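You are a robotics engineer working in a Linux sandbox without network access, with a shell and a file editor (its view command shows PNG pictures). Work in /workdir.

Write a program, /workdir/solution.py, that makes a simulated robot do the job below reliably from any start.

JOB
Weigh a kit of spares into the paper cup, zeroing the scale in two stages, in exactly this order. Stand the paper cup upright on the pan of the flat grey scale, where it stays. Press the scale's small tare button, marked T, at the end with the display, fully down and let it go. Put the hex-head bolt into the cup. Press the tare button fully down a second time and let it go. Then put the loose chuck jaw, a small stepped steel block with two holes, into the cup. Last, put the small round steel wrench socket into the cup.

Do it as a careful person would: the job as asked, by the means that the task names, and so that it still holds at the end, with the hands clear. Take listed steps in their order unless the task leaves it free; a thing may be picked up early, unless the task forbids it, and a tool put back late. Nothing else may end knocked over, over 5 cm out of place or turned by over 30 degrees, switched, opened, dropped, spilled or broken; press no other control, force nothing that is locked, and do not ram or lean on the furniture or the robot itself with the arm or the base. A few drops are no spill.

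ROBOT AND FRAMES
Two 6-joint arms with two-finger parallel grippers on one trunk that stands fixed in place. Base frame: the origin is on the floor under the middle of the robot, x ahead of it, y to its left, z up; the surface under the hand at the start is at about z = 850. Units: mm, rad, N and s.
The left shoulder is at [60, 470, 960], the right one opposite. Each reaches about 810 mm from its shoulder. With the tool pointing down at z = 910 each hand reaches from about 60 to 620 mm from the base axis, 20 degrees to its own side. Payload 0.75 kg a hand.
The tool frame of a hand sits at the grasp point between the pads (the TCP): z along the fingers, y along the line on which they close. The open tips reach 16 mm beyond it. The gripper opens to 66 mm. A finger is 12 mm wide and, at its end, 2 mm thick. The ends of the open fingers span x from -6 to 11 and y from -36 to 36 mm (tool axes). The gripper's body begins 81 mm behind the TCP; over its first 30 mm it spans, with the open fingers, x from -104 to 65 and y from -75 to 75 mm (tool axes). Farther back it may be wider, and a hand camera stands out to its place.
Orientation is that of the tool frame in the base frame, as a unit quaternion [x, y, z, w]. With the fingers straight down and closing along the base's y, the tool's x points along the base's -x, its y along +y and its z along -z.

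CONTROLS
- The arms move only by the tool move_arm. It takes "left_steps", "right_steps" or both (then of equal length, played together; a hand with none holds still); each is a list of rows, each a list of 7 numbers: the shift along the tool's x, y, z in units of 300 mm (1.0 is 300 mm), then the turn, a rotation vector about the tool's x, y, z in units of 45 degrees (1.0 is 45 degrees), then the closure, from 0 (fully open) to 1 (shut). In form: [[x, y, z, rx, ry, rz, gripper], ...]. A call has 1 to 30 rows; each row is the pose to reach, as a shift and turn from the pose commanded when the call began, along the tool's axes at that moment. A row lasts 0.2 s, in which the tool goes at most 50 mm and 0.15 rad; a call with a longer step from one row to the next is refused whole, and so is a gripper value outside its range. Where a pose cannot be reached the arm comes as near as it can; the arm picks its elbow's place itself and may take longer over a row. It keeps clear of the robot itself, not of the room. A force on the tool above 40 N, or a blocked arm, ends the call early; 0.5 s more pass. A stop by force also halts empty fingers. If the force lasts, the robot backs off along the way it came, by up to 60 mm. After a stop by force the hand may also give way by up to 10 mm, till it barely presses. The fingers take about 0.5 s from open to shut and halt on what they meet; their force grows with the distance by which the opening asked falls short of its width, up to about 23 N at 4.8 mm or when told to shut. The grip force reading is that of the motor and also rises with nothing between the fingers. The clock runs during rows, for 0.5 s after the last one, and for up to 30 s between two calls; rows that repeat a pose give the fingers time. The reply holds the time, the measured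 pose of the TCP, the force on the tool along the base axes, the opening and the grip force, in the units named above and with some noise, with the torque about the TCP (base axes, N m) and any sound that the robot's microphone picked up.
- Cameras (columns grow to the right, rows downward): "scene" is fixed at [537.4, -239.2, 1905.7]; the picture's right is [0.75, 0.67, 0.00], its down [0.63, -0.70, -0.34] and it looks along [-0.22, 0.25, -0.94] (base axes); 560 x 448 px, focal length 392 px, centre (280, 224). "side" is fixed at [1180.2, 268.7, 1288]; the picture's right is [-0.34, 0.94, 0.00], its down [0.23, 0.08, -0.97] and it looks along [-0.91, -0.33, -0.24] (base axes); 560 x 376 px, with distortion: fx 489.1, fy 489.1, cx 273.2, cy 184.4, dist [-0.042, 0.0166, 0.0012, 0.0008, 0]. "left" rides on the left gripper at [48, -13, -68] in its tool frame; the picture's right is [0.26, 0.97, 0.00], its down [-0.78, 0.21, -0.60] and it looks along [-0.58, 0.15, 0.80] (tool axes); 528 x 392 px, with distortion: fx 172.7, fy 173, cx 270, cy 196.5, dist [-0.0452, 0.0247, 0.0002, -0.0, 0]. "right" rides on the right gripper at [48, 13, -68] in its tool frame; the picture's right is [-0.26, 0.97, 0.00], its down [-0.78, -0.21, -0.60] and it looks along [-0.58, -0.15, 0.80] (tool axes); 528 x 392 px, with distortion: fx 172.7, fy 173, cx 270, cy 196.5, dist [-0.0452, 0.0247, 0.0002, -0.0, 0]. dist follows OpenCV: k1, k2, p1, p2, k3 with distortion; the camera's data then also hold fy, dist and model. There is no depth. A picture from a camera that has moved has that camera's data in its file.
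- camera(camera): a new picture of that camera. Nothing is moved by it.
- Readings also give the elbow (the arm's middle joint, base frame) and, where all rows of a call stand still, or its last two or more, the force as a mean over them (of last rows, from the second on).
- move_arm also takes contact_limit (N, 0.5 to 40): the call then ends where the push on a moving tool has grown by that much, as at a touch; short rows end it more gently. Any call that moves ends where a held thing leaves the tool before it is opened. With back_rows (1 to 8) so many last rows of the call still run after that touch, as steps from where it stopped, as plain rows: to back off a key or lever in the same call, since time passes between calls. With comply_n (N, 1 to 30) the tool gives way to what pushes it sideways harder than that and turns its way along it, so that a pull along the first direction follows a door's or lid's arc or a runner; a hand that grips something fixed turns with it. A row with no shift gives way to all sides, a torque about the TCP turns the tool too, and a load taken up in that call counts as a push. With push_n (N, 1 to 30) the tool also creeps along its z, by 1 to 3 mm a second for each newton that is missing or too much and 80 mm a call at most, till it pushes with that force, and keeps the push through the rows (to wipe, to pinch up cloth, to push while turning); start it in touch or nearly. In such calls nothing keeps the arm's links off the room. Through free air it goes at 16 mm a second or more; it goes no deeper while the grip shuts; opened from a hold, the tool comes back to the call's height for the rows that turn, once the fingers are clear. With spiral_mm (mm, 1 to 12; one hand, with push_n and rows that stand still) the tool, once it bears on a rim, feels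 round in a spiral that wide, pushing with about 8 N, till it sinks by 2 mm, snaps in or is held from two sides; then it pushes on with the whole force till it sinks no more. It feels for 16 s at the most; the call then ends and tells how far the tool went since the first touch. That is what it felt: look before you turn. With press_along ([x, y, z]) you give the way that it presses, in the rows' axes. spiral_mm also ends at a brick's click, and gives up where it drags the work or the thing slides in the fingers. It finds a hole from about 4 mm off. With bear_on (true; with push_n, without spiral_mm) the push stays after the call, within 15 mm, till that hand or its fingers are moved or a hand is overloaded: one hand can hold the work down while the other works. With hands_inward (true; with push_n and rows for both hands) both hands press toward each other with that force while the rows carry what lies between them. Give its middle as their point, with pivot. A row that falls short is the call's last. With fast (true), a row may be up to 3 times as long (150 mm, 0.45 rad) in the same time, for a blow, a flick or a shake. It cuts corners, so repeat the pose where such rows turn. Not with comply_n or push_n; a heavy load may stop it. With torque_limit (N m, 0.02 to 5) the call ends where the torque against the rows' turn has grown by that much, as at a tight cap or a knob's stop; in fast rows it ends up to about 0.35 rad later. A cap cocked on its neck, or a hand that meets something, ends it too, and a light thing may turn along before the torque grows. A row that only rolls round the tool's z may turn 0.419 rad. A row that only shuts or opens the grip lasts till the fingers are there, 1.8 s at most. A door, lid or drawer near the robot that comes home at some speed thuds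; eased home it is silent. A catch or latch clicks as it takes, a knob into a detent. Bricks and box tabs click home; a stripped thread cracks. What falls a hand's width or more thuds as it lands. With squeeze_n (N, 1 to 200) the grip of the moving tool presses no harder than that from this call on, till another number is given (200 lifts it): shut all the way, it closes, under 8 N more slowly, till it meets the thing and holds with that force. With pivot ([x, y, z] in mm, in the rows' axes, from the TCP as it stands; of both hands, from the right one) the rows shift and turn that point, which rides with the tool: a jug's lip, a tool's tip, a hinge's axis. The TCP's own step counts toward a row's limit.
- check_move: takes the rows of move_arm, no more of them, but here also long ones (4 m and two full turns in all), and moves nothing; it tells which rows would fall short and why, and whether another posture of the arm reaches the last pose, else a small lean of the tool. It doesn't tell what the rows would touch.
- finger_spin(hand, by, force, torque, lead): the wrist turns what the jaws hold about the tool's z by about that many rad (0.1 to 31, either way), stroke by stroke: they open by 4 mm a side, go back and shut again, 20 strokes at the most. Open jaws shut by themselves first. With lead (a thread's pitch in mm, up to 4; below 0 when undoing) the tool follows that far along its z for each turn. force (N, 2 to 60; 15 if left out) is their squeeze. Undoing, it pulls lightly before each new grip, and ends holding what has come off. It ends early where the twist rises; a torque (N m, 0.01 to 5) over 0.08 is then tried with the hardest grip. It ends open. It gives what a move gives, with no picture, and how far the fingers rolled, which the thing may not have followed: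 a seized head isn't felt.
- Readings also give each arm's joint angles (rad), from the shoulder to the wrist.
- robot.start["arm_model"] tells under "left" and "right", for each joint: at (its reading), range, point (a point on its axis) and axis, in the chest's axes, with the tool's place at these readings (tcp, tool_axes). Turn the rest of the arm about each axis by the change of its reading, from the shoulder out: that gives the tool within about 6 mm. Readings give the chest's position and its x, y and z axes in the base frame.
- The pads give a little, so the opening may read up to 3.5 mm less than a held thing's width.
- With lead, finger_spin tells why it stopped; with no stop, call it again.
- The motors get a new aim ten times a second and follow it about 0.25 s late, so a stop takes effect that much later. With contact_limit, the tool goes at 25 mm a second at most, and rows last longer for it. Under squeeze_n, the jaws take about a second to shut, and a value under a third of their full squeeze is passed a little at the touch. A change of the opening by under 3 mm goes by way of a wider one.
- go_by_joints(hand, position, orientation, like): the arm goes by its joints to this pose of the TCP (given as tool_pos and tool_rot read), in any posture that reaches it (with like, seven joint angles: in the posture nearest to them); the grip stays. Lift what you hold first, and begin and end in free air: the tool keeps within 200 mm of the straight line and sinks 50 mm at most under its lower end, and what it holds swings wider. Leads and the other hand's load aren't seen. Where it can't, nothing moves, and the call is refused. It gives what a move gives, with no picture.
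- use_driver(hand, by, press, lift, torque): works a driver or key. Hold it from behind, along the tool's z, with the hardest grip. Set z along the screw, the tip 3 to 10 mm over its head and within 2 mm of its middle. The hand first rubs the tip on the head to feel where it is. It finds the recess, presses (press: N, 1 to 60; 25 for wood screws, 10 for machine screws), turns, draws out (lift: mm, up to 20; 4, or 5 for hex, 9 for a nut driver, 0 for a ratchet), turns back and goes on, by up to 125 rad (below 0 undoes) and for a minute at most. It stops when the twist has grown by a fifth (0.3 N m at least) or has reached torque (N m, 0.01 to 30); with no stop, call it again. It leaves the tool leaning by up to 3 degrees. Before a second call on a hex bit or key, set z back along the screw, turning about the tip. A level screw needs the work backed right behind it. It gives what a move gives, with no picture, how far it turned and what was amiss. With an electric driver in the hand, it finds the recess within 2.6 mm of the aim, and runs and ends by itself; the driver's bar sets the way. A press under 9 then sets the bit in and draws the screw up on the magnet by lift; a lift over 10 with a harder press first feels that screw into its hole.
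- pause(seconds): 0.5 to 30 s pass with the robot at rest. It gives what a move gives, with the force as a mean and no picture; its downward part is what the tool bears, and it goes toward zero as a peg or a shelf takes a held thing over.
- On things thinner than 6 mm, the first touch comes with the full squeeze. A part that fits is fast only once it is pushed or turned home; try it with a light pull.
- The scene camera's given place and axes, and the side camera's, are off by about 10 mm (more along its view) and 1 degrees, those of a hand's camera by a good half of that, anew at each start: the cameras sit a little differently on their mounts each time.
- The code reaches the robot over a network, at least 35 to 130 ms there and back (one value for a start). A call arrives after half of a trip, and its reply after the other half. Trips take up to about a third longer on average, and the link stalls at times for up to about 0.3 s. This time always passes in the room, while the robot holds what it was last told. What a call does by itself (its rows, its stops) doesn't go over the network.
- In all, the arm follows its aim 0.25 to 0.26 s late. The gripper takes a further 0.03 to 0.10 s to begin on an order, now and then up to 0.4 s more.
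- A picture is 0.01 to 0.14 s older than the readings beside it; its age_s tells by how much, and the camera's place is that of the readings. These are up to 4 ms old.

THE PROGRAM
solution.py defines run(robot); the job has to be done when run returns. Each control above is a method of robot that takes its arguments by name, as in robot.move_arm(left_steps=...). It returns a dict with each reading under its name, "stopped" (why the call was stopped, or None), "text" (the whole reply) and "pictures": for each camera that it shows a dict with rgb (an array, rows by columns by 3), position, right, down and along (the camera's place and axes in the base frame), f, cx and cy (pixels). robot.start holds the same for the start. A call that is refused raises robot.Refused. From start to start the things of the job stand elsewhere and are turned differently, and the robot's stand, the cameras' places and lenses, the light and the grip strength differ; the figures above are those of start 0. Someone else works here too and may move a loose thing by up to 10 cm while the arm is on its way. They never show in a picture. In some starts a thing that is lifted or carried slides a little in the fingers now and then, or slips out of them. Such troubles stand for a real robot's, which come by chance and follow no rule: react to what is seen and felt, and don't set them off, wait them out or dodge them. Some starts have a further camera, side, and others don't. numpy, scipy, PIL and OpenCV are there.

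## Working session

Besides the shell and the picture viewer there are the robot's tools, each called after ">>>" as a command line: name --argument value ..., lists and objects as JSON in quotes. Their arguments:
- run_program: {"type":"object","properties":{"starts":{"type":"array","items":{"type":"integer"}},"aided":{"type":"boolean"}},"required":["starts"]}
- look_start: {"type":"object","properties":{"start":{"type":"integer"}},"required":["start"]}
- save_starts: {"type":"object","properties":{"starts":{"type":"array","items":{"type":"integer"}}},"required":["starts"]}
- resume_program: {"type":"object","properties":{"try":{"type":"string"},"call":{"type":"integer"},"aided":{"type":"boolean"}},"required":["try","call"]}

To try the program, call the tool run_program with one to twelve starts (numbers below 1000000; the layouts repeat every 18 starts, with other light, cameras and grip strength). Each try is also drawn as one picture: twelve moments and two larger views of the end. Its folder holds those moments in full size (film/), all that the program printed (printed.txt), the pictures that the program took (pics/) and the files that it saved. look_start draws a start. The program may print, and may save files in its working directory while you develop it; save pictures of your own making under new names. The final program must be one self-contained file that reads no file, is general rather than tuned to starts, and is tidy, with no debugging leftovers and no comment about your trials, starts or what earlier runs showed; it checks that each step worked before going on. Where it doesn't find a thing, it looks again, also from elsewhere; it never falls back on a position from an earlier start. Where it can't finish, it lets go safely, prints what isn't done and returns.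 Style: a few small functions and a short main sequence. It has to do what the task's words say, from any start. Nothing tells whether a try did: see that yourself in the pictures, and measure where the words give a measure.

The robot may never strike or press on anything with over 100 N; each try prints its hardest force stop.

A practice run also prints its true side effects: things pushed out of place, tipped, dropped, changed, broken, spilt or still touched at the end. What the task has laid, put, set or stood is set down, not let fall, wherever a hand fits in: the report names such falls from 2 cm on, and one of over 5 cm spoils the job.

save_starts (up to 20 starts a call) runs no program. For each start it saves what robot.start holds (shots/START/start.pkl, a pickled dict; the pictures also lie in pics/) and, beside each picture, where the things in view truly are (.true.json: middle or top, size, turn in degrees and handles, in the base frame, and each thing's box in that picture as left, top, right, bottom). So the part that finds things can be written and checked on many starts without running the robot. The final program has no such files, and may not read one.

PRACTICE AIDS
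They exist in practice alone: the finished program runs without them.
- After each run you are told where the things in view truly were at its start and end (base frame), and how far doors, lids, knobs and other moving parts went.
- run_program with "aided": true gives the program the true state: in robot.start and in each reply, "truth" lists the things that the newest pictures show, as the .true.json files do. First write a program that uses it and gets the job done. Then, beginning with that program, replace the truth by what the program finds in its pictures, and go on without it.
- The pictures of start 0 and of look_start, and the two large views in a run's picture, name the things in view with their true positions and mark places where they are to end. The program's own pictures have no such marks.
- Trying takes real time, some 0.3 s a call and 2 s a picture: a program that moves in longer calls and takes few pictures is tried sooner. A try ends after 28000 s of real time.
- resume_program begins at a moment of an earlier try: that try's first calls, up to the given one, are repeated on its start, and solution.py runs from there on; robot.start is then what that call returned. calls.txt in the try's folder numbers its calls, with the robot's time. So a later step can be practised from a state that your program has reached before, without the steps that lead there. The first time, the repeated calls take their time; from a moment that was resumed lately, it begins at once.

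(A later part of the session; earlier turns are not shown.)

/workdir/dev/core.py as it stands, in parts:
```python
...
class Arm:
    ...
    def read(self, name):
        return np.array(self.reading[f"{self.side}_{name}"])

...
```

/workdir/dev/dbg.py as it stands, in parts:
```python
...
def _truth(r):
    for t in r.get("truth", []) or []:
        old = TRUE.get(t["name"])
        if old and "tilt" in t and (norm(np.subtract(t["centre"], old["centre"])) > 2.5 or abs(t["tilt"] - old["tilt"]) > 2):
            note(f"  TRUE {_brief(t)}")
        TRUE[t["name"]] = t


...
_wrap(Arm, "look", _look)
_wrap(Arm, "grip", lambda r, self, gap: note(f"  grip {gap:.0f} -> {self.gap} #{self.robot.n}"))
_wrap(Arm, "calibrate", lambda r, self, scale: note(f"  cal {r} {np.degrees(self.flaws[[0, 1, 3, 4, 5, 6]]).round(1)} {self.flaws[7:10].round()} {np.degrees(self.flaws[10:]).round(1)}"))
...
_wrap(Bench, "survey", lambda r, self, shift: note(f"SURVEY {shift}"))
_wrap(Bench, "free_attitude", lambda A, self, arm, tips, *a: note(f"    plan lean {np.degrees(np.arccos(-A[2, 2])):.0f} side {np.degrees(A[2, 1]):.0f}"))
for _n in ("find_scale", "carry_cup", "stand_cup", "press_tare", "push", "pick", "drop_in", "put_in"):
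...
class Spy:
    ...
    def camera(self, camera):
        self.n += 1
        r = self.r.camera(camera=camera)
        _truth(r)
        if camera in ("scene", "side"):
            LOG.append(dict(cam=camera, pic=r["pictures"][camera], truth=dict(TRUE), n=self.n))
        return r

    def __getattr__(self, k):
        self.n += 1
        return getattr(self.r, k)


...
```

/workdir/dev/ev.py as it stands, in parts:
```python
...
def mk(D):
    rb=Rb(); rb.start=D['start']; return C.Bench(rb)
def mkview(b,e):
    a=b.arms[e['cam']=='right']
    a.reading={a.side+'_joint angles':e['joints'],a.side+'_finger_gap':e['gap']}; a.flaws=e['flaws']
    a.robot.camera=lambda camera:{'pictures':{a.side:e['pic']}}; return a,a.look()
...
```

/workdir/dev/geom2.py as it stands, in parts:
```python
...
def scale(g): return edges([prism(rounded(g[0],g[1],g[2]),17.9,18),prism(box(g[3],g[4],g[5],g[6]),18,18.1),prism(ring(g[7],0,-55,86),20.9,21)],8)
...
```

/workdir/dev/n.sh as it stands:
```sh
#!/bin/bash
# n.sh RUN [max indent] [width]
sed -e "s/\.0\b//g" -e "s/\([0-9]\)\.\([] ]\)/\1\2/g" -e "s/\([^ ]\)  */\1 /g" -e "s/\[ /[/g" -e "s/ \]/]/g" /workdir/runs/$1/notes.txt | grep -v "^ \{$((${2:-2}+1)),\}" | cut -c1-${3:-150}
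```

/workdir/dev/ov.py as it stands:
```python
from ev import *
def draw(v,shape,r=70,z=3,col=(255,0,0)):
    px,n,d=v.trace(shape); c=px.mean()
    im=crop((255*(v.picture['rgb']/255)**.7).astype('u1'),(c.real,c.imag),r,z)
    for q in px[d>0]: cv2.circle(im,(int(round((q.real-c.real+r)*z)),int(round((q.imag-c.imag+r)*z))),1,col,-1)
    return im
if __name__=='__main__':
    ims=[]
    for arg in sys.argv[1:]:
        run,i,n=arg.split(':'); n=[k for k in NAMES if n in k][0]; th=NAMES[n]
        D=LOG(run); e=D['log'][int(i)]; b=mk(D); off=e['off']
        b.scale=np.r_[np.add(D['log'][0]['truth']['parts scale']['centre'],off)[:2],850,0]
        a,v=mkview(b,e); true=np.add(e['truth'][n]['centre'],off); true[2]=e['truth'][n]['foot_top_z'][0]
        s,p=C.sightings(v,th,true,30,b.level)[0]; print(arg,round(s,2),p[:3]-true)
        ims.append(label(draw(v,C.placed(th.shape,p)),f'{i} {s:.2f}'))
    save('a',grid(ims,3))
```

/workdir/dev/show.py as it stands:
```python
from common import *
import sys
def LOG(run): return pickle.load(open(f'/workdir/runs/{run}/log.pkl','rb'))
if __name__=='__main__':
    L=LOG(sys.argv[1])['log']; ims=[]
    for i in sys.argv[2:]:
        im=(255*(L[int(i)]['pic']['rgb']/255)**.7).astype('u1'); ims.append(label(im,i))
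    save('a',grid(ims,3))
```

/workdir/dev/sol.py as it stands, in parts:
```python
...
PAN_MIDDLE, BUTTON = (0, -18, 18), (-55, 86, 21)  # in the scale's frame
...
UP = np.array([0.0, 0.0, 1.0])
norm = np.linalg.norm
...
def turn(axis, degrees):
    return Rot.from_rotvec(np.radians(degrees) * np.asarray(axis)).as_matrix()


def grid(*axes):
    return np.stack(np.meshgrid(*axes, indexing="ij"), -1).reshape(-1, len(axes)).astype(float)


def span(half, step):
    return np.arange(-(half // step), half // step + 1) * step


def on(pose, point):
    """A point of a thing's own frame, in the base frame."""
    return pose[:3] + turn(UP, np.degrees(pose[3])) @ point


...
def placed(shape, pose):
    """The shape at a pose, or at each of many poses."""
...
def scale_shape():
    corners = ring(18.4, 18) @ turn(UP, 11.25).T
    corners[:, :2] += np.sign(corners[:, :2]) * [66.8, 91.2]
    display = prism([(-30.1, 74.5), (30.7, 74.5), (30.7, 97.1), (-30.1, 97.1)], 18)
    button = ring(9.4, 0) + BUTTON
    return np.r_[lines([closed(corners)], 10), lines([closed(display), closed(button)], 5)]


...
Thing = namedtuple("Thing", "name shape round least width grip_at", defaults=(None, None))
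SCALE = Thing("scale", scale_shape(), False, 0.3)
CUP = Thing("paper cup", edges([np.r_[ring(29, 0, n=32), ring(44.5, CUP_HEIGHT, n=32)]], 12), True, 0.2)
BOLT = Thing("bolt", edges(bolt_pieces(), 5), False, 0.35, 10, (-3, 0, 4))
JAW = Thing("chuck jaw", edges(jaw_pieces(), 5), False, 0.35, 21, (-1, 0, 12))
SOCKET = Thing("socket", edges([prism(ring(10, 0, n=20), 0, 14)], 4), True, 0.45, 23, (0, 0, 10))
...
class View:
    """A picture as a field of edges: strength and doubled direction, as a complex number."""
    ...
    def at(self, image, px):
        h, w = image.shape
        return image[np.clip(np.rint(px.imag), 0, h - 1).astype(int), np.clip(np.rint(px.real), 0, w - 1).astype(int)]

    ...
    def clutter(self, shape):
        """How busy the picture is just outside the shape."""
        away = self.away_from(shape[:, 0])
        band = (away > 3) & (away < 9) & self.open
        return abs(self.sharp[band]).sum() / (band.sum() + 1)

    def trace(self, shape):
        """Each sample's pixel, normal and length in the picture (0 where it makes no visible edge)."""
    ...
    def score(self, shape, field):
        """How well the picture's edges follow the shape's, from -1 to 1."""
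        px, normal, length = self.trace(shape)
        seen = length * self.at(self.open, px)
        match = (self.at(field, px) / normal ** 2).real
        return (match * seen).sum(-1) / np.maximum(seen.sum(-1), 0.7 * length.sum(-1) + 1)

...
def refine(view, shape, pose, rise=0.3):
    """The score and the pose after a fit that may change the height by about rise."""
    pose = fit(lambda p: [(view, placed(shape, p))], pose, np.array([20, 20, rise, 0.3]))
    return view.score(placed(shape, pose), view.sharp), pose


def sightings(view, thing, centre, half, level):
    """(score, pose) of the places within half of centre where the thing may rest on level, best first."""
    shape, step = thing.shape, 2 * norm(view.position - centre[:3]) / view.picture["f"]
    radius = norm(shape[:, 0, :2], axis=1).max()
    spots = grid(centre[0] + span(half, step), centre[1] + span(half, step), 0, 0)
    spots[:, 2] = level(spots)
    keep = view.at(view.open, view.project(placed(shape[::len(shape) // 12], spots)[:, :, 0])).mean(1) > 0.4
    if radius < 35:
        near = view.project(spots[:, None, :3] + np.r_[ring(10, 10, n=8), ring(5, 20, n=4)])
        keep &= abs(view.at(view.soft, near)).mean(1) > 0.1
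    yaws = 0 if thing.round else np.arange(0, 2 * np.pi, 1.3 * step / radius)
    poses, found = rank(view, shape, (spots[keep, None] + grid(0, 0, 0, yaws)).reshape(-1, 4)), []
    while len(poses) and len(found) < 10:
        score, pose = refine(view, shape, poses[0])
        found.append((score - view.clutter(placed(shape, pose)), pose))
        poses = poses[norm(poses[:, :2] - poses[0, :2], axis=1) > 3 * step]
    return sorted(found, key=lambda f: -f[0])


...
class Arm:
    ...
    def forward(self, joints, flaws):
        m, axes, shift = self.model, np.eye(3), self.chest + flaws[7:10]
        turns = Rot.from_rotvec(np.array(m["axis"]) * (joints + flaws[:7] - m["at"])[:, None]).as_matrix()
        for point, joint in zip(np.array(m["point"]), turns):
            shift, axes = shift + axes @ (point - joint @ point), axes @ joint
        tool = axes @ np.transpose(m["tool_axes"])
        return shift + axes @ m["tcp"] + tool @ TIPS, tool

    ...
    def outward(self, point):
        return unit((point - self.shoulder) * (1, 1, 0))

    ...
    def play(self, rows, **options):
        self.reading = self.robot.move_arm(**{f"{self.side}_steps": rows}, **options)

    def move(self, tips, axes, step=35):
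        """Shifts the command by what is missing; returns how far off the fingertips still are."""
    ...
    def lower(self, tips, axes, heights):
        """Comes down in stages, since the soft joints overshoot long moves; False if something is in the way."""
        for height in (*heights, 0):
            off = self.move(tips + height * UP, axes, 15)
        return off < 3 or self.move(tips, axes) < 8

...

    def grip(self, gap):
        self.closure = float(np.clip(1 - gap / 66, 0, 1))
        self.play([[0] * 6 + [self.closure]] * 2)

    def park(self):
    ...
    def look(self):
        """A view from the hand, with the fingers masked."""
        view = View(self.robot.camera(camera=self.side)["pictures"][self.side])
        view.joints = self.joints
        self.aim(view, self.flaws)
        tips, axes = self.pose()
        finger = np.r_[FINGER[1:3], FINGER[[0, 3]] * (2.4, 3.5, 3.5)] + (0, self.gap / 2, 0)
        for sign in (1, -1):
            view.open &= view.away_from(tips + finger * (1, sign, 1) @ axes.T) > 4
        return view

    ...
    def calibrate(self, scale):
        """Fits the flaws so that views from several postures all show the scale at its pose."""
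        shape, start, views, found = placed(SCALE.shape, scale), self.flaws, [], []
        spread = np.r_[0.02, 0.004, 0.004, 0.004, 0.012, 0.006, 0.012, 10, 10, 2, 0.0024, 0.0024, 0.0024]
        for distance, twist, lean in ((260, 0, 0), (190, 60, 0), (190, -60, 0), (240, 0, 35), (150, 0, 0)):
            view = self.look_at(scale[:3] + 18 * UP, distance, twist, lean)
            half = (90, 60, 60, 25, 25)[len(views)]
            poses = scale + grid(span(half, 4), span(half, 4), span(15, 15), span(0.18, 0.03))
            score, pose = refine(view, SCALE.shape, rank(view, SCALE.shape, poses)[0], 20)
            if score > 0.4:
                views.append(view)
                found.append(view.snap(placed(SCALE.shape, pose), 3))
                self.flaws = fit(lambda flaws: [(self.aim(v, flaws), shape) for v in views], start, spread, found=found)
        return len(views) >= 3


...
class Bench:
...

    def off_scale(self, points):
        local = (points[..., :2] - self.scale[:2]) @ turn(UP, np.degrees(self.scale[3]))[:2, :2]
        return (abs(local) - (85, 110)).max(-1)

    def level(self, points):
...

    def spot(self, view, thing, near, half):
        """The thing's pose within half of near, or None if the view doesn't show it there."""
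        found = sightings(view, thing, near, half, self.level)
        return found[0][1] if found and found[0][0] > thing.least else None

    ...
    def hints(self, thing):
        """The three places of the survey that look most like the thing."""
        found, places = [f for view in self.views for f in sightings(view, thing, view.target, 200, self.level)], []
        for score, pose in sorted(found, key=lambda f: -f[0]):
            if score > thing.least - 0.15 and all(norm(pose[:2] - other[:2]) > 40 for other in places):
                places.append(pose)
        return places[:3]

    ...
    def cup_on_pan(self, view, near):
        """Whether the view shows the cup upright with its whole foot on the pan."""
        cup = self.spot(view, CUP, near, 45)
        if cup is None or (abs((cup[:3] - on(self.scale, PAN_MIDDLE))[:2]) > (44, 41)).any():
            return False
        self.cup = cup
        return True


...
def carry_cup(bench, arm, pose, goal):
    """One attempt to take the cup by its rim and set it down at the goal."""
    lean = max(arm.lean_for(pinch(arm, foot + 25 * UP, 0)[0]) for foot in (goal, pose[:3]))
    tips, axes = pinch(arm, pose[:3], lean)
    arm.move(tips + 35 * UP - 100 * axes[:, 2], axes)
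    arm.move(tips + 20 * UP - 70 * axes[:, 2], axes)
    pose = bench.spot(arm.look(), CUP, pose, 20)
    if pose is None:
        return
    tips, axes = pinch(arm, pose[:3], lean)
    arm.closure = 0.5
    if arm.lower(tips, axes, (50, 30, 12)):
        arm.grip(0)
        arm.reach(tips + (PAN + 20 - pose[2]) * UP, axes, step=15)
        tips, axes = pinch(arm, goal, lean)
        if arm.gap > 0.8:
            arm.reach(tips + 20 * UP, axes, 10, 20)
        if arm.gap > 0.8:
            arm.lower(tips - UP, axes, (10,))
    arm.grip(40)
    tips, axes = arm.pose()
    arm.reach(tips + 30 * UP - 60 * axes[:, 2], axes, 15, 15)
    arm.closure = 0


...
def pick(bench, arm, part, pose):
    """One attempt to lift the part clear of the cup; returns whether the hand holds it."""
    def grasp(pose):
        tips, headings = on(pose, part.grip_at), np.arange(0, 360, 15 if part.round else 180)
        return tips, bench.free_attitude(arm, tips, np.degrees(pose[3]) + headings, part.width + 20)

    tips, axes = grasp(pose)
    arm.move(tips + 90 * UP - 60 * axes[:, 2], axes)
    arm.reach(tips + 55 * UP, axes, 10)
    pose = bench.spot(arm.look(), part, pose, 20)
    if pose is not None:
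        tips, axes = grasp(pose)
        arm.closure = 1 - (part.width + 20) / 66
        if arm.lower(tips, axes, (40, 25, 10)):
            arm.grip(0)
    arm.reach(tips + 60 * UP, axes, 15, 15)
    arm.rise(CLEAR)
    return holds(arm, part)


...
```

View /workdir/view/a.png

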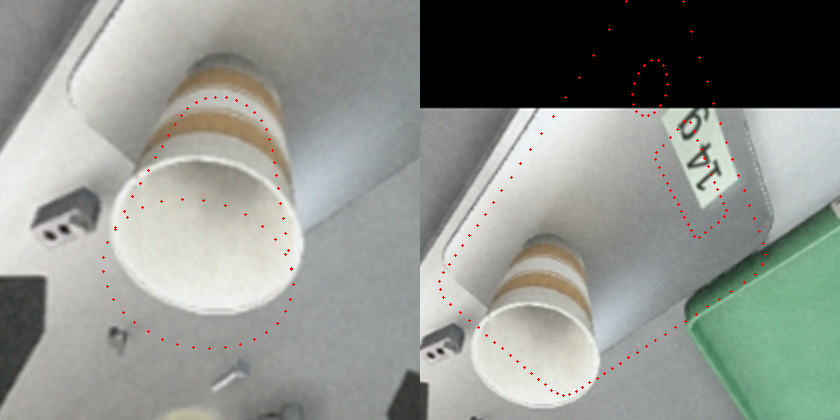

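```bash
cd /workdir/dev && cat > t8.py <<'E'
from ov import *
for run in ('009_start21','009_start22'):
    D=LOG(run); b=mk(D); ref={}
    for i,e in enumerate(D['log']):
        if e['cam']=='scene': continue
        a=b.arms[e['cam']=='right']; tips,ax=a.forward(e['joints'],np.zeros(13)); p=e['pic']
        R=np.array([p[k] for k in ('right','down','along')])@ax; t=ax.T@(p['position']-tips)
        ref.setdefault(e['cam'],(R,t)); R0,t0=ref[e['cam']]
        d=np.degrees(Rot.from_matrix(R0.T@R).as_rotvec())
        if np.linalg.norm(d)>.4 or np.linalg.norm(t-t0)>2: print(run,i,e['cam'],d,t-t0,p['age_s'],np.degrees(e['joints']).round())
E
python3 t8.py | head -40; python3 - <<'E'
import sys; sys.path.insert(0,'/workdir/dev')
from show import *
D=LOG('009_start21')
for i,e in enumerate(D['log']):
    if e['cam']=='left': print(i,np.degrees(e['joints']).round())
print(D['log'][21]['pic'].keys())
E
```

```text
009_start21 21 left [ 0.15  0.22 -0.09] [ 2.26 -0.98 -0.76] 0.036 [55. -2.  0. 84.  5. 72. -1.]
009_start21 36 left [-0.02  0.13 -0.15] [ 1.35 -0.55 -1.49] 0.03 [51. 11.  0. 76.  5. 92.  1.]
1 [ 53.  19.   0.  50.  -1. 100.   1.]
2 [ 55.  30.   0.  43.   1. 102.  60.]
3 [ 54.  30.   0.  46.   4. 100. -59.]
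4 [ 52. -21.   0. 113.   6.  51.  -3.]
5 [52. 30.  0. 49.  6. 97.  2.]
15 [-1.  5.  0. 82.  5. 92. -1.]
16 [ 24.  30.   0.  45.   3. 100.   2.]
17 [24. -5.  0. 95.  5. 89. -1.]
18 [55.  6.  0. 81.  3. 89.  2.]
19 [ 20. -47.   0. 121.   6.  83.  -2.]
20 [  9. -14.   0. 106.  14.  82. -16.]
21 [55. -2.  0. 84.  5. 72. -1.]
22 [ 45.   9.   0.  98.  14.  70. 102.]
27 [ 48.  10.   0.  96.   9.  70. 106.]
32 [54.  8.  0. 81.  1. 88.  1.]
33 [ 49.  10.   0.  98.   9.  69. 105.]
34 [51. 10.  0. 76.  5. 93.  1.]
35 [ 49.  11.   0.  98.  10.  68. 113.]
36 [51. 11.  0. 76.  5. 92.  1.]
37 [ 49.  11.   0.  98.   9.  68. 112.]
dict_keys(['position', 'right', 'down', 'along', 'f', 'cx', 'cy', 'fy', 'dist', 'model', 'age_s', 'rgb'])
```

```bash
cd /workdir/dev && cat > t9.py <<'E'
from ov import *
def job(run):
    D=LOG(run); b=mk(D); out=''
    off=D['log'][-1]['off']; fl={e['cam']:e.get('flaws') for e in D['log']}
    sv=C.View(D['log'][0]['pic']); sc=np.r_[np.add(D['log'][0]['truth']['parts scale']['centre'],off)[:2],850,0]
    sc=C.refine(sv,C.SCALE.shape,sc)[1]; sh=C.placed(C.SCALE.shape,sc)
    for i,e in enumerate(D['log']):
        if e['cam']=='scene': continue
        e['flaws']=fl[e['cam']]; a,v=mkview(b,e)
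        px,_,_=v.trace(sh)
        if v.at(v.open,px).mean()<.6 or np.linalg.norm(v.position-sc[:3])>400: continue
        A=v.axes.copy(); best=(-1,)
        for r in C.grid(C.span(7,.5),C.span(5,.5),0):
            v.axes=Rot.from_rotvec(np.radians(r)).as_matrix()@A; s=v.score(sh,v.soft)
            if s>best[0]: best=(s,r)
        out+=f"{run[-2:]} {i} {e['cam'][0]} {best[0]:.2f} {best[1][:2]} j {np.degrees(e['joints'][[0,1,3,4,5,6]]).round()}\n".replace('  ',' ')
    return out
if __name__=='__main__':
    with Pool(2) as P: print(''.join(P.map(job,sys.argv[1:])))
E
python3 t9.py 009_start21 009_start22
```

```text
21 1 l 0.54 [ 0. -0.5] j [ 53. 19. 50. -1. 100.  1.]
21 2 l 0.64 [0. 0.] j [ 55. 30. 43.  1. 102. 60.]
21 3 l 0.63 [0. 0.] j [ 54. 30. 46.  4. 100. -59.]
21 4 l 0.63 [0. 0.] j [ 52. -21. 113.  6. 51. -3.]
21 5 l 0.66 [0. 0.] j [52. 30. 49. 6. 97. 2.]
21 6 r 0.70 [0. 0.] j [60. 23. 49. -2. 89. 1.]
21 7 r 0.64 [-0.5 0.5] j [ 61. 30. 47. -0. 85. -61.]
21 8 r 0.72 [0. 0.5] j [60. 32. 42. -1. 88. 58.]
21 9 r 0.77 [0. 0.] j [60. -1. 96. 0. 50. -1.]
21 10 r 0.76 [0. 0.] j [59. 32. 48. 0. 83. -2.]
21 14 r 0.73 [0. 1.] j [57. 7. 79. -1. 90. -2.]
21 18 l 0.59 [ 0.5 -0.5] j [55. 6. 81. 3. 89. 2.]
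21 21 l 0.36 [3.5 0. ] j [55. -2. 84. 5. 72. -1.]
21 24 r 0.41 [0. 2.] j [ 29. 46. 45.  3. 84. -81.]
21 25 r 0.53 [0. 0.] j [59. 35. 43. 2. 86. -3.]
21 26 r 0.64 [-0.5 0.5] j [58. 27. 40. 1. 98. -2.]
21 29 r 0.45 [ 1.5 -0.5] j [ 50. 11. 103.  4. 53. -28.]
21 30 r 0.48 [0.5 0. ] j [58. 36. 41. 1. 87. -3.]
21 31 r 0.65 [0. 1.] j [58. 26. 43. 1. 97. -2.]
21 32 l 0.52 [ 0.5 -0.5] j [54. 8. 81. 1. 88. 1.]
21 34 l 0.55 [ 0. -0.5] j [51. 10. 76. 5. 93. 1.]
21 36 l 0.52 [ 0. -0.5] j [51. 11. 76. 5. 92. 1.]
21 40 r 0.47 [0. 0.] j [58. 36. 42. 1. 86. -3.]
21 41 r 0.66 [-0.5 0.5] j [58. 27. 41. 1. 98. -2.]
22 1 l 0.69 [ 0. -0.5] j [52. 21. 50. -1. 92. 1.]
22 2 l 0.72 [0. 0.] j [52. 30. 46. -0. 90. 59.]
22 3 l 0.73 [0. 0.] j [ 52. 32. 45. -0. 91. -60.]
22 4 l 0.69 [0. 0.] j [ 52. -6. 101.  0. 50. -1.]
22 5 l 0.58 [0. 0.5] j [52. 34. 45. -1. 89. -1.]
22 6 r 0.61 [0. 0.] j [53. 21. 50. -1. 91. 1.]
22 7 r 0.65 [0. 0.] j [ 53. 31. 45. -1. 91. -62.]
22 8 r 0.58 [0. 0.] j [52. 32. 44. -1. 91. 56.]
22 9 r 0.63 [0. 0.] j [ 54. -5. 100. -1. 50. -1.]
22 10 r 0.62 [0. 0.] j [53. 32. 48. -2. 85. -3.]
22 14 r 0.55 [0. 1.5] j [58. 8. 79. -2. 92. -3.]
22 18 l 0.59 [ 0. -0.5] j [56. 7. 81. -1. 92. 0.]
22 20 l 0.48 [ 0. -1.] j [ 23.  0. 95. 12. 66. -15.]
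22 21 l 0.53 [0. 0.] j [55. 8. 71. -1. 74. -1.]
22 25 r 0.39 [0.5 0. ] j [52. 35. 44. -1. 88. -4.]
22 26 r 0.51 [0. 0.] j [52. 26. 44. -1. 98. -3.]
22 28 r 0.48 [0. 1.] j [57. 17. 71. -1. 92. -4.]
22 32 r 0.46 [0. 1.5] j [58. 8. 79. -2. 92. -3.]
22 36 l 0.56 [ 0. -1.] j [56. 7. 81. -1. 92. -0.]
22 37 r 0.48 [0. 1.] j [57. 18. 69. -2. 93. -3.]
22 38 r 0.49 [-0.5 0. ] j [ 57.  9. 108.  2. 43. -23.]
22 39 r 0.44 [0. 0.] j [51. 35. 44. -0. 88. -4.]
22 40 r 0.52 [0.5 0. ] j [52. 27. 42. -1. 99. -3.]
22 43 r 0.40 [0.5 0. ] j [52. 35. 44. -1. 88. -3.]
22 44 r 0.51 [0.5 0. ] j [52. 25. 45. -1. 97. -3.]
```

```bash
cd /workdir/dev && python3 - <<'E'
s=open('sol.py').read()
def rep(a,b,n=1):
    global s
    assert s.count(a)>=1,a
    s=s.replace(a,b)
rep('found.append((score - view.clutter(placed(shape, pose)), pose))','found.append((score - 0.7 * view.clutter(placed(shape, pose)), pose))')
rep('scale_shape(), False, 0.3)','scale_shape(), False, 0.25)')
rep('12), True, 0.2)','12), True, 0.25)')
rep('False, 0.35, 10, (-3, 0, 4))','False, 0.35, 10, (-3, 0, 4))')
rep('False, 0.35, 21,','False, 0.32, 21,')
rep('''        view = View(self.robot.camera(camera=self.side)["pictures"][self.side])
''','''        self.reading = self.robot.pause(seconds=0.5)
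        view = View(self.robot.camera(camera=self.side)["pictures"][self.side])
''')
rep('np.r_[0.02, 0.004,','np.r_[0.007, 0.004,')
rep('''    def grip(self, gap):
        self.closure = float(np.clip(1 - gap / 66, 0, 1))
        self.play([[0] * 6 + [self.closure]] * 2)
''','''    def grip(self, gap, ease=0):
        """Works the fingers; ease (mm) takes pressure off their tips, too little to lift them."""
        self.closure = float(np.clip(1 - gap / 66, 0, 1))
        self.play([[0, 0, -ease / 300, 0, 0, 0, self.closure]] * 2)
''')
rep('''        if arm.lower(tips, axes, (40, 25, 10)):
            arm.grip(0)''','''        if arm.lower(tips, axes, (40, 25, 10)):
            arm.grip(0, 7)''')
rep('''    def off_scale(self, points):
        local = (points[..., :2] - self.scale[:2]) @ turn(UP, np.degrees(self.scale[3]))[:2, :2]
        return (abs(local) - (85, 110)).max(-1)
''','''    def off_scale(self, points, middle=(0, 0), half=(85, 110)):
        """How far the points lie outside the scale, or a rectangle on it, seen from above."""
        local = (points[..., :2] - self.scale[:2]) @ turn(UP, np.degrees(self.scale[3]))[:2, :2]
        return (abs(local - middle) - half).max(-1)
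''')
rep('''    def spot(self, view, thing, near, half):
        """The thing's pose within half of near, or None if the view doesn't show it there."""
        found = sightings(view, thing, near, half, self.level)
''','''    def sightings(self, view, thing, near, half):
        """Sightings, without the scale's button and display, which look like small parts."""
        return [(score, pose) for score, pose in sightings(view, thing, near, half, self.level)
                if thing is CUP or self.off_scale(pose, (0, 90), (85, 28)) > 0]

    def spot(self, view, thing, near, half):
        """The thing's pose within half of near, or None if the view doesn't show it there."""
        found = self.sightings(view, thing, near, half)
''')
rep('for f in sightings(view, thing, view.target, 200, self.level)]','for f in self.sightings(view, thing, view.target, 200)]')
rep('''    arm.move(tips + 35 * UP - 100 * axes[:, 2], axes)
    arm.move(tips + 20 * UP - 70 * axes[:, 2], axes)
''','''    for back in (115, 80):
        arm.move(tips + 10 * UP - 20 * arm.outward(tips) - back * axes[:, 2], axes)
''')
rep('''        if cup is None or (abs((cup[:3] - on(self.scale, PAN_MIDDLE))[:2]) > (44, 41)).any():''','''        if cup is None or self.off_scale(cup, PAN_MIDDLE[:2], (44, 41)) > 0:''')
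open('sol.py','w').write(s)
s=open('dbg.py').read()
rep('if old and "tilt" in t and','if old and t["name"] in ("paper cup", "bolt", "spare chuck jaw", "socket", "parts scale") and')
rep('np.arccos(-A[2, 2])','np.arccos(min(1, -A[2, 2]))')
rep('lambda r, self, gap: note','lambda r, self, gap, *a: note')
rep('''    def __getattr__(self, k):''','''    def pause(self, **k):
        self.n += 1
        return self.r.pause(**k)

    def __getattr__(self, k):''')
open('dbg.py','w').write(s)
E
cat > s.py <<'E'
# compact summary of runs
import sys,re,glob
for pat in sys.argv[1:]:
  for d in sorted(glob.glob(f'/workdir/runs/{pat}*')):
    out=[]
    for l in open(d+'/notes.txt').read().split('\n'):
        if l.startswith('    '): continue
        l=re.sub(r'\s+',' ',l).strip().replace('[ ','[').replace(' ]',']')
        m=re.match(r'see (\S+) (.*?) h(\d+)(?: HIT (\S+) \[(.*?)\] (\S+))?(?: false (\S+) (\[.*?\]))?',l)
        if m:
            o=f"{m[1]}:{m[4] or 'none'}"
            if m[7] and float(m[7])>min(.28,float(m[4] or 0)-.12): o+=f"(F{m[7]}{m[8]})"
            out.append(o.replace('0.','.'))
        elif l.startswith('grip 0'): out.append('g'+l.split()[3])
        elif l.startswith('grip') or l.startswith('cal True'): pass
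        elif 'click' in l: out.append('click')
        elif l.startswith('!!'): out.append('!'+('reach' if 'out of reach' in l else 'F40' if '40 N' in l else l[2:110])+l.split()[1])
        elif l.startswith('TRUE'):
            m=re.match(r'TRUE (.*?) \[(.*?)\] yaw (\S+) tilt (\S+)',l); out.append(f"<{m[1][-3:]} {m[2].replace(' ','')} t{m[4]}>")
        elif re.match(r'(PUSH|PICK|DROP_IN).* True|CARRY_CUP|FIND_SCALE',l): pass
        elif re.match(r'(PUT_IN|STAND_CUP|PRESS_TARE)',l): out.append(l.split()[0][:4]+'|')
        else: out.append(l[:200])
    print(d.split('/')[-1],' '.join(out),'\n')
E
cat sol.py dbg.py > ../solution.py && cd .. && python3 -c "import solution" && echo ok
```

```text
ok
```

>>> run_program --starts '[23,24,25,26,27,28]' --aided true

```text
start 23: the program ran to its end; ended at 321 s after 203 calls; force stops 0; side effects: none; picture: runs/010_start23/film.png
truly, at the start (base frame, mm): paper cup middle [293.0, 205.0, 906.0], turned 104.0 degrees; parts scale pan top [350.0, -18.0, 868.0], turned -180.0 degrees; parts scale tare button middle [295.0, 86.0, 869.0], slid to -0.0 (shut 0.0, open 2.0); bolt middle [428.0, -326.0, 859.0], turned -51.0 degrees; spare chuck jaw middle [269.0, -197.0, 868.0], turned 136.0 degrees; socket middle [411.0, -180.0, 864.0], turned 1.0 degrees; parts scale middle [350.0, 0.0, 859.0], turned -180.0 degrees; parts tray middle [587.0, 175.0, 867.0], turned -90.0 degrees; left table drawer middle [382.0, 140.0, 726.0], slid to 0.0 (shut 0.0, open 320.0)
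truly, at the end (base frame, mm): paper cup middle [348.0, -19.0, 924.0], turned 97.0 degrees; parts scale pan top [350.0, -18.0, 868.0], turned -180.0 degrees; parts scale tare button middle [295.0, 86.0, 869.0], slid to -0.0 (shut 0.0, open 2.0); bolt middle [349.0, -19.0, 889.0], turned 56.0 degrees; spare chuck jaw middle [347.0, -14.0, 912.0], turned 57.0 degrees; socket middle [352.0, -2.0, 928.0], turned -39.0 degrees; raw casting middle [515.0, 427.0, 898.0], turned -87.0 degrees; red-marked casting middle [514.0, 564.0, 898.0], turned -92.0 degrees; hex key middle [500.0, -550.0, 852.0], turned -78.0 degrees
truly, parts that move: parts scale tare button slides from 0 (shut) to 2 (open) mm: -0 at the start, -0 to 2 on the way, -0 at the end; left table drawer slides from 0 (shut) to 320 (open) mm: 0 at the start, 0 to 0 on the way, 0 at the end; right table drawer slides from 0 (shut) to 320 (open) mm: 0 at the start, 0 to 0 on the way, 0 at the end

start 24: the program ran to its end; ended at 342 s after 217 calls; force stops 0; side effects: none; picture: runs/010_start24/film.png
truly, at the start (base frame, mm): paper cup middle [474.0, 126.0, 906.0], turned -66.0 degrees; parts scale pan top [450.0, -133.0, 868.0], turned 180.0 degrees; parts scale tare button middle [395.0, -29.0, 869.0], slid to -0.0 (shut 0.0, open 2.0); bolt middle [447.0, -453.0, 859.0], turned -95.0 degrees; spare chuck jaw middle [360.0, -379.0, 868.0], turned 180.0 degrees; socket middle [301.0, -381.0, 864.0], turned 57.0 degrees; parts scale middle [450.0, -115.0, 859.0], turned 180.0 degrees; red-marked casting middle [614.0, 449.0, 898.0], turned -92.0 degrees; raw casting middle [615.0, 312.0, 898.0], turned -87.0 degrees
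truly, at the end (base frame, mm): paper cup middle [431.0, -104.0, 924.0], turned -71.0 degrees; parts scale pan top [450.0, -133.0, 868.0], turned 180.0 degrees; parts scale tare button middle [395.0, -29.0, 869.0], slid to -0.0 (shut 0.0, open 2.0); bolt middle [431.0, -104.0, 890.0], turned -137.0 degrees; spare chuck jaw middle [428.0, -107.0, 913.0], turned -137.0 degrees; socket middle [420.0, -117.0, 929.0], turned 156.0 degrees; red-marked casting middle [614.0, 449.0, 898.0], turned -92.0 degrees
truly, parts that move: parts scale tare button slides from 0 (shut) to 2 (open) mm: -0 at the start, -0 to 2 on the way, -0 at the end; left table drawer slides from 0 (shut) to 320 (open) mm: 0 at the start, 0 to 0 on the way, 0 at the end; right table drawer slides from 0 (shut) to 320 (open) mm: 0 at the start, 0 to 0 on the way, 0 at the end

start 25: the program ran to its end; ended at 401 s after 265 calls; force stops 0; side effects: none; picture: runs/010_start25/film.png
truly, at the start (base frame, mm): paper cup middle [307.0, 165.0, 906.0], turned -100.0 degrees; parts scale pan top [400.0, -49.0, 868.0], turned 180.0 degrees; parts scale tare button middle [345.0, 55.0, 869.0], slid to -0.0 (shut 0.0, open 2.0); bolt middle [361.0, -219.0, 859.0], turned 53.0 degrees; spare chuck jaw middle [362.0, -294.0, 868.0], turned -132.0 degrees; socket middle [248.0, -356.0, 864.0], turned -80.0 degrees; parts scale middle [400.0, -31.0, 859.0], turned 180.0 degrees; red-marked casting middle [564.0, 533.0, 898.0], turned -92.0 degrees; raw casting middle [565.0, 396.0, 898.0], turned -87.0 degrees
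truly, at the end (base frame, mm): paper cup middle [401.0, -45.0, 924.0], turned -92.0 degrees; parts scale pan top [400.0, -49.0, 868.0], turned -180.0 degrees; parts scale tare button middle [345.0, 55.0, 869.0], slid to -0.0 (shut 0.0, open 2.0); bolt middle [401.0, -45.0, 891.0], turned 48.0 degrees; spare chuck jaw middle [412.0, -50.0, 911.0], turned -123.0 degrees; socket middle [248.0, -356.0, 864.0], turned -80.0 degrees; raw casting middle [565.0, 396.0, 898.0], turned -87.0 degrees; red-marked casting middle [564.0, 533.0, 898.0], turned -92.0 degrees; hex key middle [550.0, -581.0, 852.0], turned -78.0 degrees
truly, parts that move: parts scale tare button slides from 0 (shut) to 2 (open) mm: -0 at the start, -0 to 2 on the way, -0 at the end; left table drawer slides from 0 (shut) to 320 (open) mm: 0 at the start, 0 to 0 on the way, 0 at the end; right table drawer slides from 0 (shut) to 320 (open) mm: 0 at the start, 0 to 0 on the way, 0 at the end; air valve lever turns from 90 (shut) to 0 (open) degrees: 0 at the start, 0 to 0 on the way, 0 at the end; left machine door slides from 0 (shut) to 555 (open) mm: 555 at the start, 555 to 555 on the way, 555 at the end
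Stopped: the socket wasn't found or couldn't be held. Not done: put in the socket.

start 26: the program ran to its end; ended at 330 s after 203 calls; force stops 0; side effects: none; picture: runs/010_start26/film.png
truly, at the start (base frame, mm): paper cup middle [381.0, 287.0, 906.0], turned -126.0 degrees; parts scale pan top [400.0, -41.0, 868.0], turned -180.0 degrees; parts scale tare button middle [345.0, 63.0, 869.0], slid to -0.0 (shut 0.0, open 2.0); bolt middle [533.0, -172.0, 859.0], turned -27.0 degrees; spare chuck jaw middle [267.0, -128.0, 868.0], turned -22.0 degrees; socket middle [330.0, -253.0, 864.0], turned -131.0 degrees; parts scale middle [400.0, -23.0, 859.0], turned -180.0 degrees; left table drawer middle [382.0, 90.0, 726.0], slid to 0.0 (shut 0.0, open 320.0)
truly, at the end (base frame, mm): paper cup middle [399.0, -40.0, 924.0], turned -144.0 degrees; parts scale pan top [400.0, -41.0, 868.0], turned 180.0 degrees; parts scale tare button middle [345.0, 63.0, 869.0], slid to -0.0 (shut 0.0, open 2.0); bolt middle [400.0, -40.0, 891.0], turned 46.0 degrees; spare chuck jaw middle [389.0, -32.0, 911.0], turned 40.0 degrees; socket middle [411.0, -50.0, 910.0], turned -131.0 degrees; raw casting middle [565.0, 404.0, 898.0], turned -87.0 degrees; red-marked casting middle [564.0, 541.0, 898.0], turned -92.0 degrees
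truly, parts that move: parts scale tare button slides from 0 (shut) to 2 (open) mm: -0 at the start, -0 to 2 on the way, -0 at the end; left table drawer slides from 0 (shut) to 320 (open) mm: 0 at the start, 0 to 0 on the way, 0 at the end

start 27: the program ran to its end; ended at 329 s after 203 calls; force stops 0; side effects: none; picture: runs/010_start27/film.png
truly, at the start (base frame, mm): paper cup middle [334.0, 239.0, 906.0], turned 38.0 degrees; parts scale pan top [365.0, 32.0, 868.0], turned 180.0 degrees; parts scale tare button middle [310.0, 136.0, 869.0], slid to -0.0 (shut 0.0, open 2.0); bolt middle [495.0, -166.0, 859.0], turned -16.0 degrees; spare chuck jaw middle [298.0, -222.0, 868.0], turned 61.0 degrees; socket middle [367.0, -93.0, 864.0], turned -97.0 degrees; parts scale middle [365.0, 50.0, 859.0], turned 180.0 degrees; left table drawer middle [382.0, 190.0, 726.0], slid to 0.0 (shut 0.0, open 320.0)
truly, at the end (base frame, mm): paper cup middle [349.0, 12.0, 924.0], turned 22.0 degrees; parts scale pan top [365.0, 32.0, 868.0], turned 180.0 degrees; parts scale tare button middle [310.0, 136.0, 869.0], slid to -0.0 (shut 0.0, open 2.0); bolt middle [351.0, 11.0, 889.0], turned 52.0 degrees; spare chuck jaw middle [338.0, 14.0, 910.0], turned 67.0 degrees; socket middle [367.0, 9.0, 893.0], turned -49.0 degrees; raw casting middle [530.0, 477.0, 898.0], turned -87.0 degrees; hex key middle [515.0, -500.0, 852.0], turned -78.0 degrees; red-marked casting middle [529.0, 614.0, 898.0], turned -92.0 degrees
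truly, parts that move: parts scale tare button slides from 0 (shut) to 2 (open) mm: -0 at the start, -0 to 2 on the way, -0 at the end; left table drawer slides from 0 (shut) to 320 (open) mm: 0 at the start, 0 to 0 on the way, 0 at the end; right table drawer slides from 0 (shut) to 320 (open) mm: 0 at the start, 0 to 0 on the way, 0 at the end

start 28: the program ran to its end; ended at 310 s after 204 calls; force stops 0; side effects: none; picture: runs/010_start28/film.png
truly, at the start (base frame, mm): paper cup middle [441.0, 248.0, 906.0], turned -170.0 degrees; parts scale pan top [450.0, -84.0, 868.0], turned -180.0 degrees; parts scale tare button middle [395.0, 20.0, 869.0], slid to -0.0 (shut 0.0, open 2.0); bolt middle [480.0, -396.0, 859.0], turned 80.0 degrees; spare chuck jaw middle [336.0, -251.0, 868.0], turned -129.0 degrees; socket middle [473.0, -311.0, 864.0], turned -49.0 degrees; parts scale middle [450.0, -66.0, 859.0], turned -180.0 degrees; red-marked casting middle [614.0, 498.0, 898.0], turned -92.0 degrees; raw casting middle [615.0, 361.0, 898.0], turned -87.0 degrees
truly, at the end (base frame, mm): paper cup middle [425.0, -62.0, 924.0], turned 170.0 degrees; parts scale pan top [450.0, -84.0, 868.0], turned -180.0 degrees; parts scale tare button middle [395.0, 20.0, 869.0], slid to -0.0 (shut 0.0, open 2.0); bolt middle [426.0, -62.0, 890.0], turned 40.0 degrees; spare chuck jaw middle [425.0, -68.0, 912.0], turned -140.0 degrees; socket middle [419.0, -77.0, 932.0], turned 11.0 degrees
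truly, parts that move: parts scale tare button slides from 0 (shut) to 2 (open) mm: -0 at the start, -0 to 2 on the way, -0 at the end; left table drawer slides from 0 (shut) to 320 (open) mm: 0 at the start, 0 to 0 on the way, 0 at the end; right table drawer slides from 0 (shut) to 320 (open) mm: 0 at the start, 0 to 0 on the way, 0 at the end
```

```bash
cd /workdir && python3 dev/s.py 010
```

```text
010_start23 S:.69 SURVEY 0 19:.50 20:.42 g2.0 <cup 348,-18,924 t0> 21:.60 STAN| g0.0 click PRES| 23:.68 24:.60 g8.4 <olt 350,-21,1036 t6> 25:.71 <olt 350,-18,892 t4> 26:.52 PUT_| g0.0 click PRES| 28:.58 29:.59 g20.3 <jaw 352,-19,1037 t8> 30:.55 <olt 349,-19,889 t5> <jaw 347,-14,912 t15> 31:.52 PUT_| 32:.82 33:.68 g25.2 <ket 348,-23,1034 t6> 34:.59 <ket 352,-2,928 t103> 35:.51 PUT_| real 517 cpu 92 

010_start24 S:.58 SURVEY 0 19:.54 <cup 414,70,906 t0> 20:none 21:none(F.13[39. -84.]) 22:none(F.06[392. -158.]) 23:.51 24:.39 g5.6 <cup 429,-104,924 t0> 25:.65 STAN| g0.0 click PRES| 27:.67 28:.53 g8.4 <olt 430,-108,1042 t3> 29:.55 <olt 430,-106,891 t1> 30:.40 PUT_| g0.0 click PRES| 32:.56 33:.43 g20.3 <jaw 431,-105,1038 t4> 34:.51 <jaw 427,-107,914 t10> 35:.43 PUT_| 36:.70 37:.60 g23.1 <ket 433,-108,1042 t4> 38:.49 <ket 420,-117,929 t100> 39:.44 PUT_| real 539 cpu 81 

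010_start25 S:.53 SURVEY 0 19:.52 20:.44 g3.6 <cup 401,-47,924 t0> 21:.58 STAN| g0.0 click PRES| 23:.63 24:.61 g8.4 <olt 405,-56,1034 t11> 25:.57 <olt 401,-48,893 t8> 26:.45 PUT_| g0.0 click PRES| 28:.65 29:.51 g20.4 <jaw 399,-48,1030 t7> 30:.58 <cup 401,-45,924 t0> <olt 401,-45,891 t9> <jaw 412,-50,911 t22> 31:.49 PUT_| 32:none(F.22[463. 433.]) 33:none(F.02[323. -132.]) SURVEY 0 42:none(F.18[451. 432.]) SURVEY 1 SURVEY -1 59:none(F.18[522. -544.]) real 627 cpu 102 

010_start26 S:.61 SURVEY 0 19:.54 20:.44 g3.5 <cup 398,-40,924 t0> 21:.57 STAN| g0.0 click PRES| 23:.58 !reach#101 24:.61 g8.4 <olt 397,-42,1032 t9> 25:.64 <olt 400,-41,892 t9> 26:.51 PUT_| g0.0 click PRES| 28:.61 29:.66 g20.4 <jaw 402,-41,1033 t12> 30:.56 <jaw 390,-32,911 t21> 31:.52 PUT_| 32:.81 33:.71 g23.1 <ket 398,-39,1033 t11> 34:.61 <jaw 389,-32,911 t16> <ket 411,-50,910 t90> 35:.51 PUT_| real 535 cpu 88 

010_start27 S:.78 SURVEY 0 19:.51 20:.56 g3.2 !reach#79 <cup 354,13,924 t0> 21:.65 STAN| g0.0 click PRES| 23:.67 24:.54 g8.3 <olt 350,13,1032 t15> 25:.56 <olt 354,12,890 t30> 26:.46 PUT_| g0.0 click PRES| 28:.62 29:.52 g20.2 <jaw 346,10,1035 t13> 30:.48 <cup 349,12,924 t0> <olt 351,11,889 t31> <jaw 338,14,910 t26> 31:.43 PUT_| 32:.83 33:.74 g20.7 <ket 338,5,1035 t29> 34:.50 <ket 367,9,893 t37> 35:.47 PUT_| real 555 cpu 97 

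010_start28 S:.72 SURVEY 0 19:.57 20:.38 g2.7 <cup 424,-59,924 t0> 21:.61 STAN| g0.0 click PRES| 23:.68 24:.62 g8.5 <olt 425,-59,1038 t9> 25:.60 <olt 426,-60,891 t23> 26:.52 PUT_| g0.0 click PRES| 28:.68 29:.60 g20.1 <jaw 426,-61,1040 t11> 30:.49 <olt 425,-62,890 t19> <jaw 425,-68,912 t12> 31:.51 PUT_| 32:.86 33:.67 g22.1 <ket 421,-65,1036 t14> 34:.50 <ket 419,-77,932 t12> 35:.49 PUT_| real 495 cpu 84 
```

```bash
cd /workdir/dev && ./n.sh 010_start25 4 | grep 'socket h' | cut -c1-100 | awk '{$1=$1};1' | paste -sd';' ; python3 show.py 010_start25 11 13 36 44 52 33
```

```text
see 11 socket h200 false 0.12 [523 -544];see 12 socket h200 false 0.20 [683 -435];see 13 socket h200 HIT -0.10 [-7.4 -0.8 0] 80 false 0.30 [342 -236];see 14 socket h200 false 0.29 [340 46];see 15 socket h200 false 0.19 [567 490];see 16 socket h200 false 0.30 [562 360];see 17 socket h200 false 0.16 [290 433];see 18 socket h200 false 0.08 [403 57];see 32 socket h130 false 0.22 [463 433];see 33 socket h130 false 0.02 [323 -132];see 34 socket h200 false 0.12 [523 -543];see 35 socket h200 false 0.24 [684 -435];see 36 socket h200 HIT -0.17 [-7.7 0 0] 80 false 0.11 [546 -315];see 37 socket h200 false 0.32 [341 47];see 38 socket h200 false 0.15 [569 490];see 39 socket h200 false 0.31 [561 360];see 40 socket h200 false 0.14 [285 432];see 41 socket h200 false 0.20 [344 56];see 42 socket h130 false 0.18 [451 432];see 43 socket h200 false 0.06 [679 -299];see 44 socket h200 false 0.24 [686 -350];see 45 socket h200 false 0.01 [465 -131];see 46 socket h200 false 0.37 [343 52];see 47 socket h200 false 0.17 [328 431];see 48 socket h200 false 0.16 [467 70];see 49 socket h200 false 0.06 [242 431];see 50 socket h200 false 0.21 [342 55];see 51 socket h200 false 0.31 [521 -542];see 52 socket h200 false 0.28 [672 -260];see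 53 socket h200 false 0.07 [530 -337];see 54 socket h200 HIT 0.15 [-0.9 4.6 -0] 100 false 0.56 [342 45];see 55 socket h200 false 0.16 [567 426];see 56 socket h200 false 0.21 [664 196];see 57 socket h200 false 0.28 [571 498];see 58 socket h200 false 0.36 [343 57];see 59 socket h130 false 0.18 [522 -544]
```

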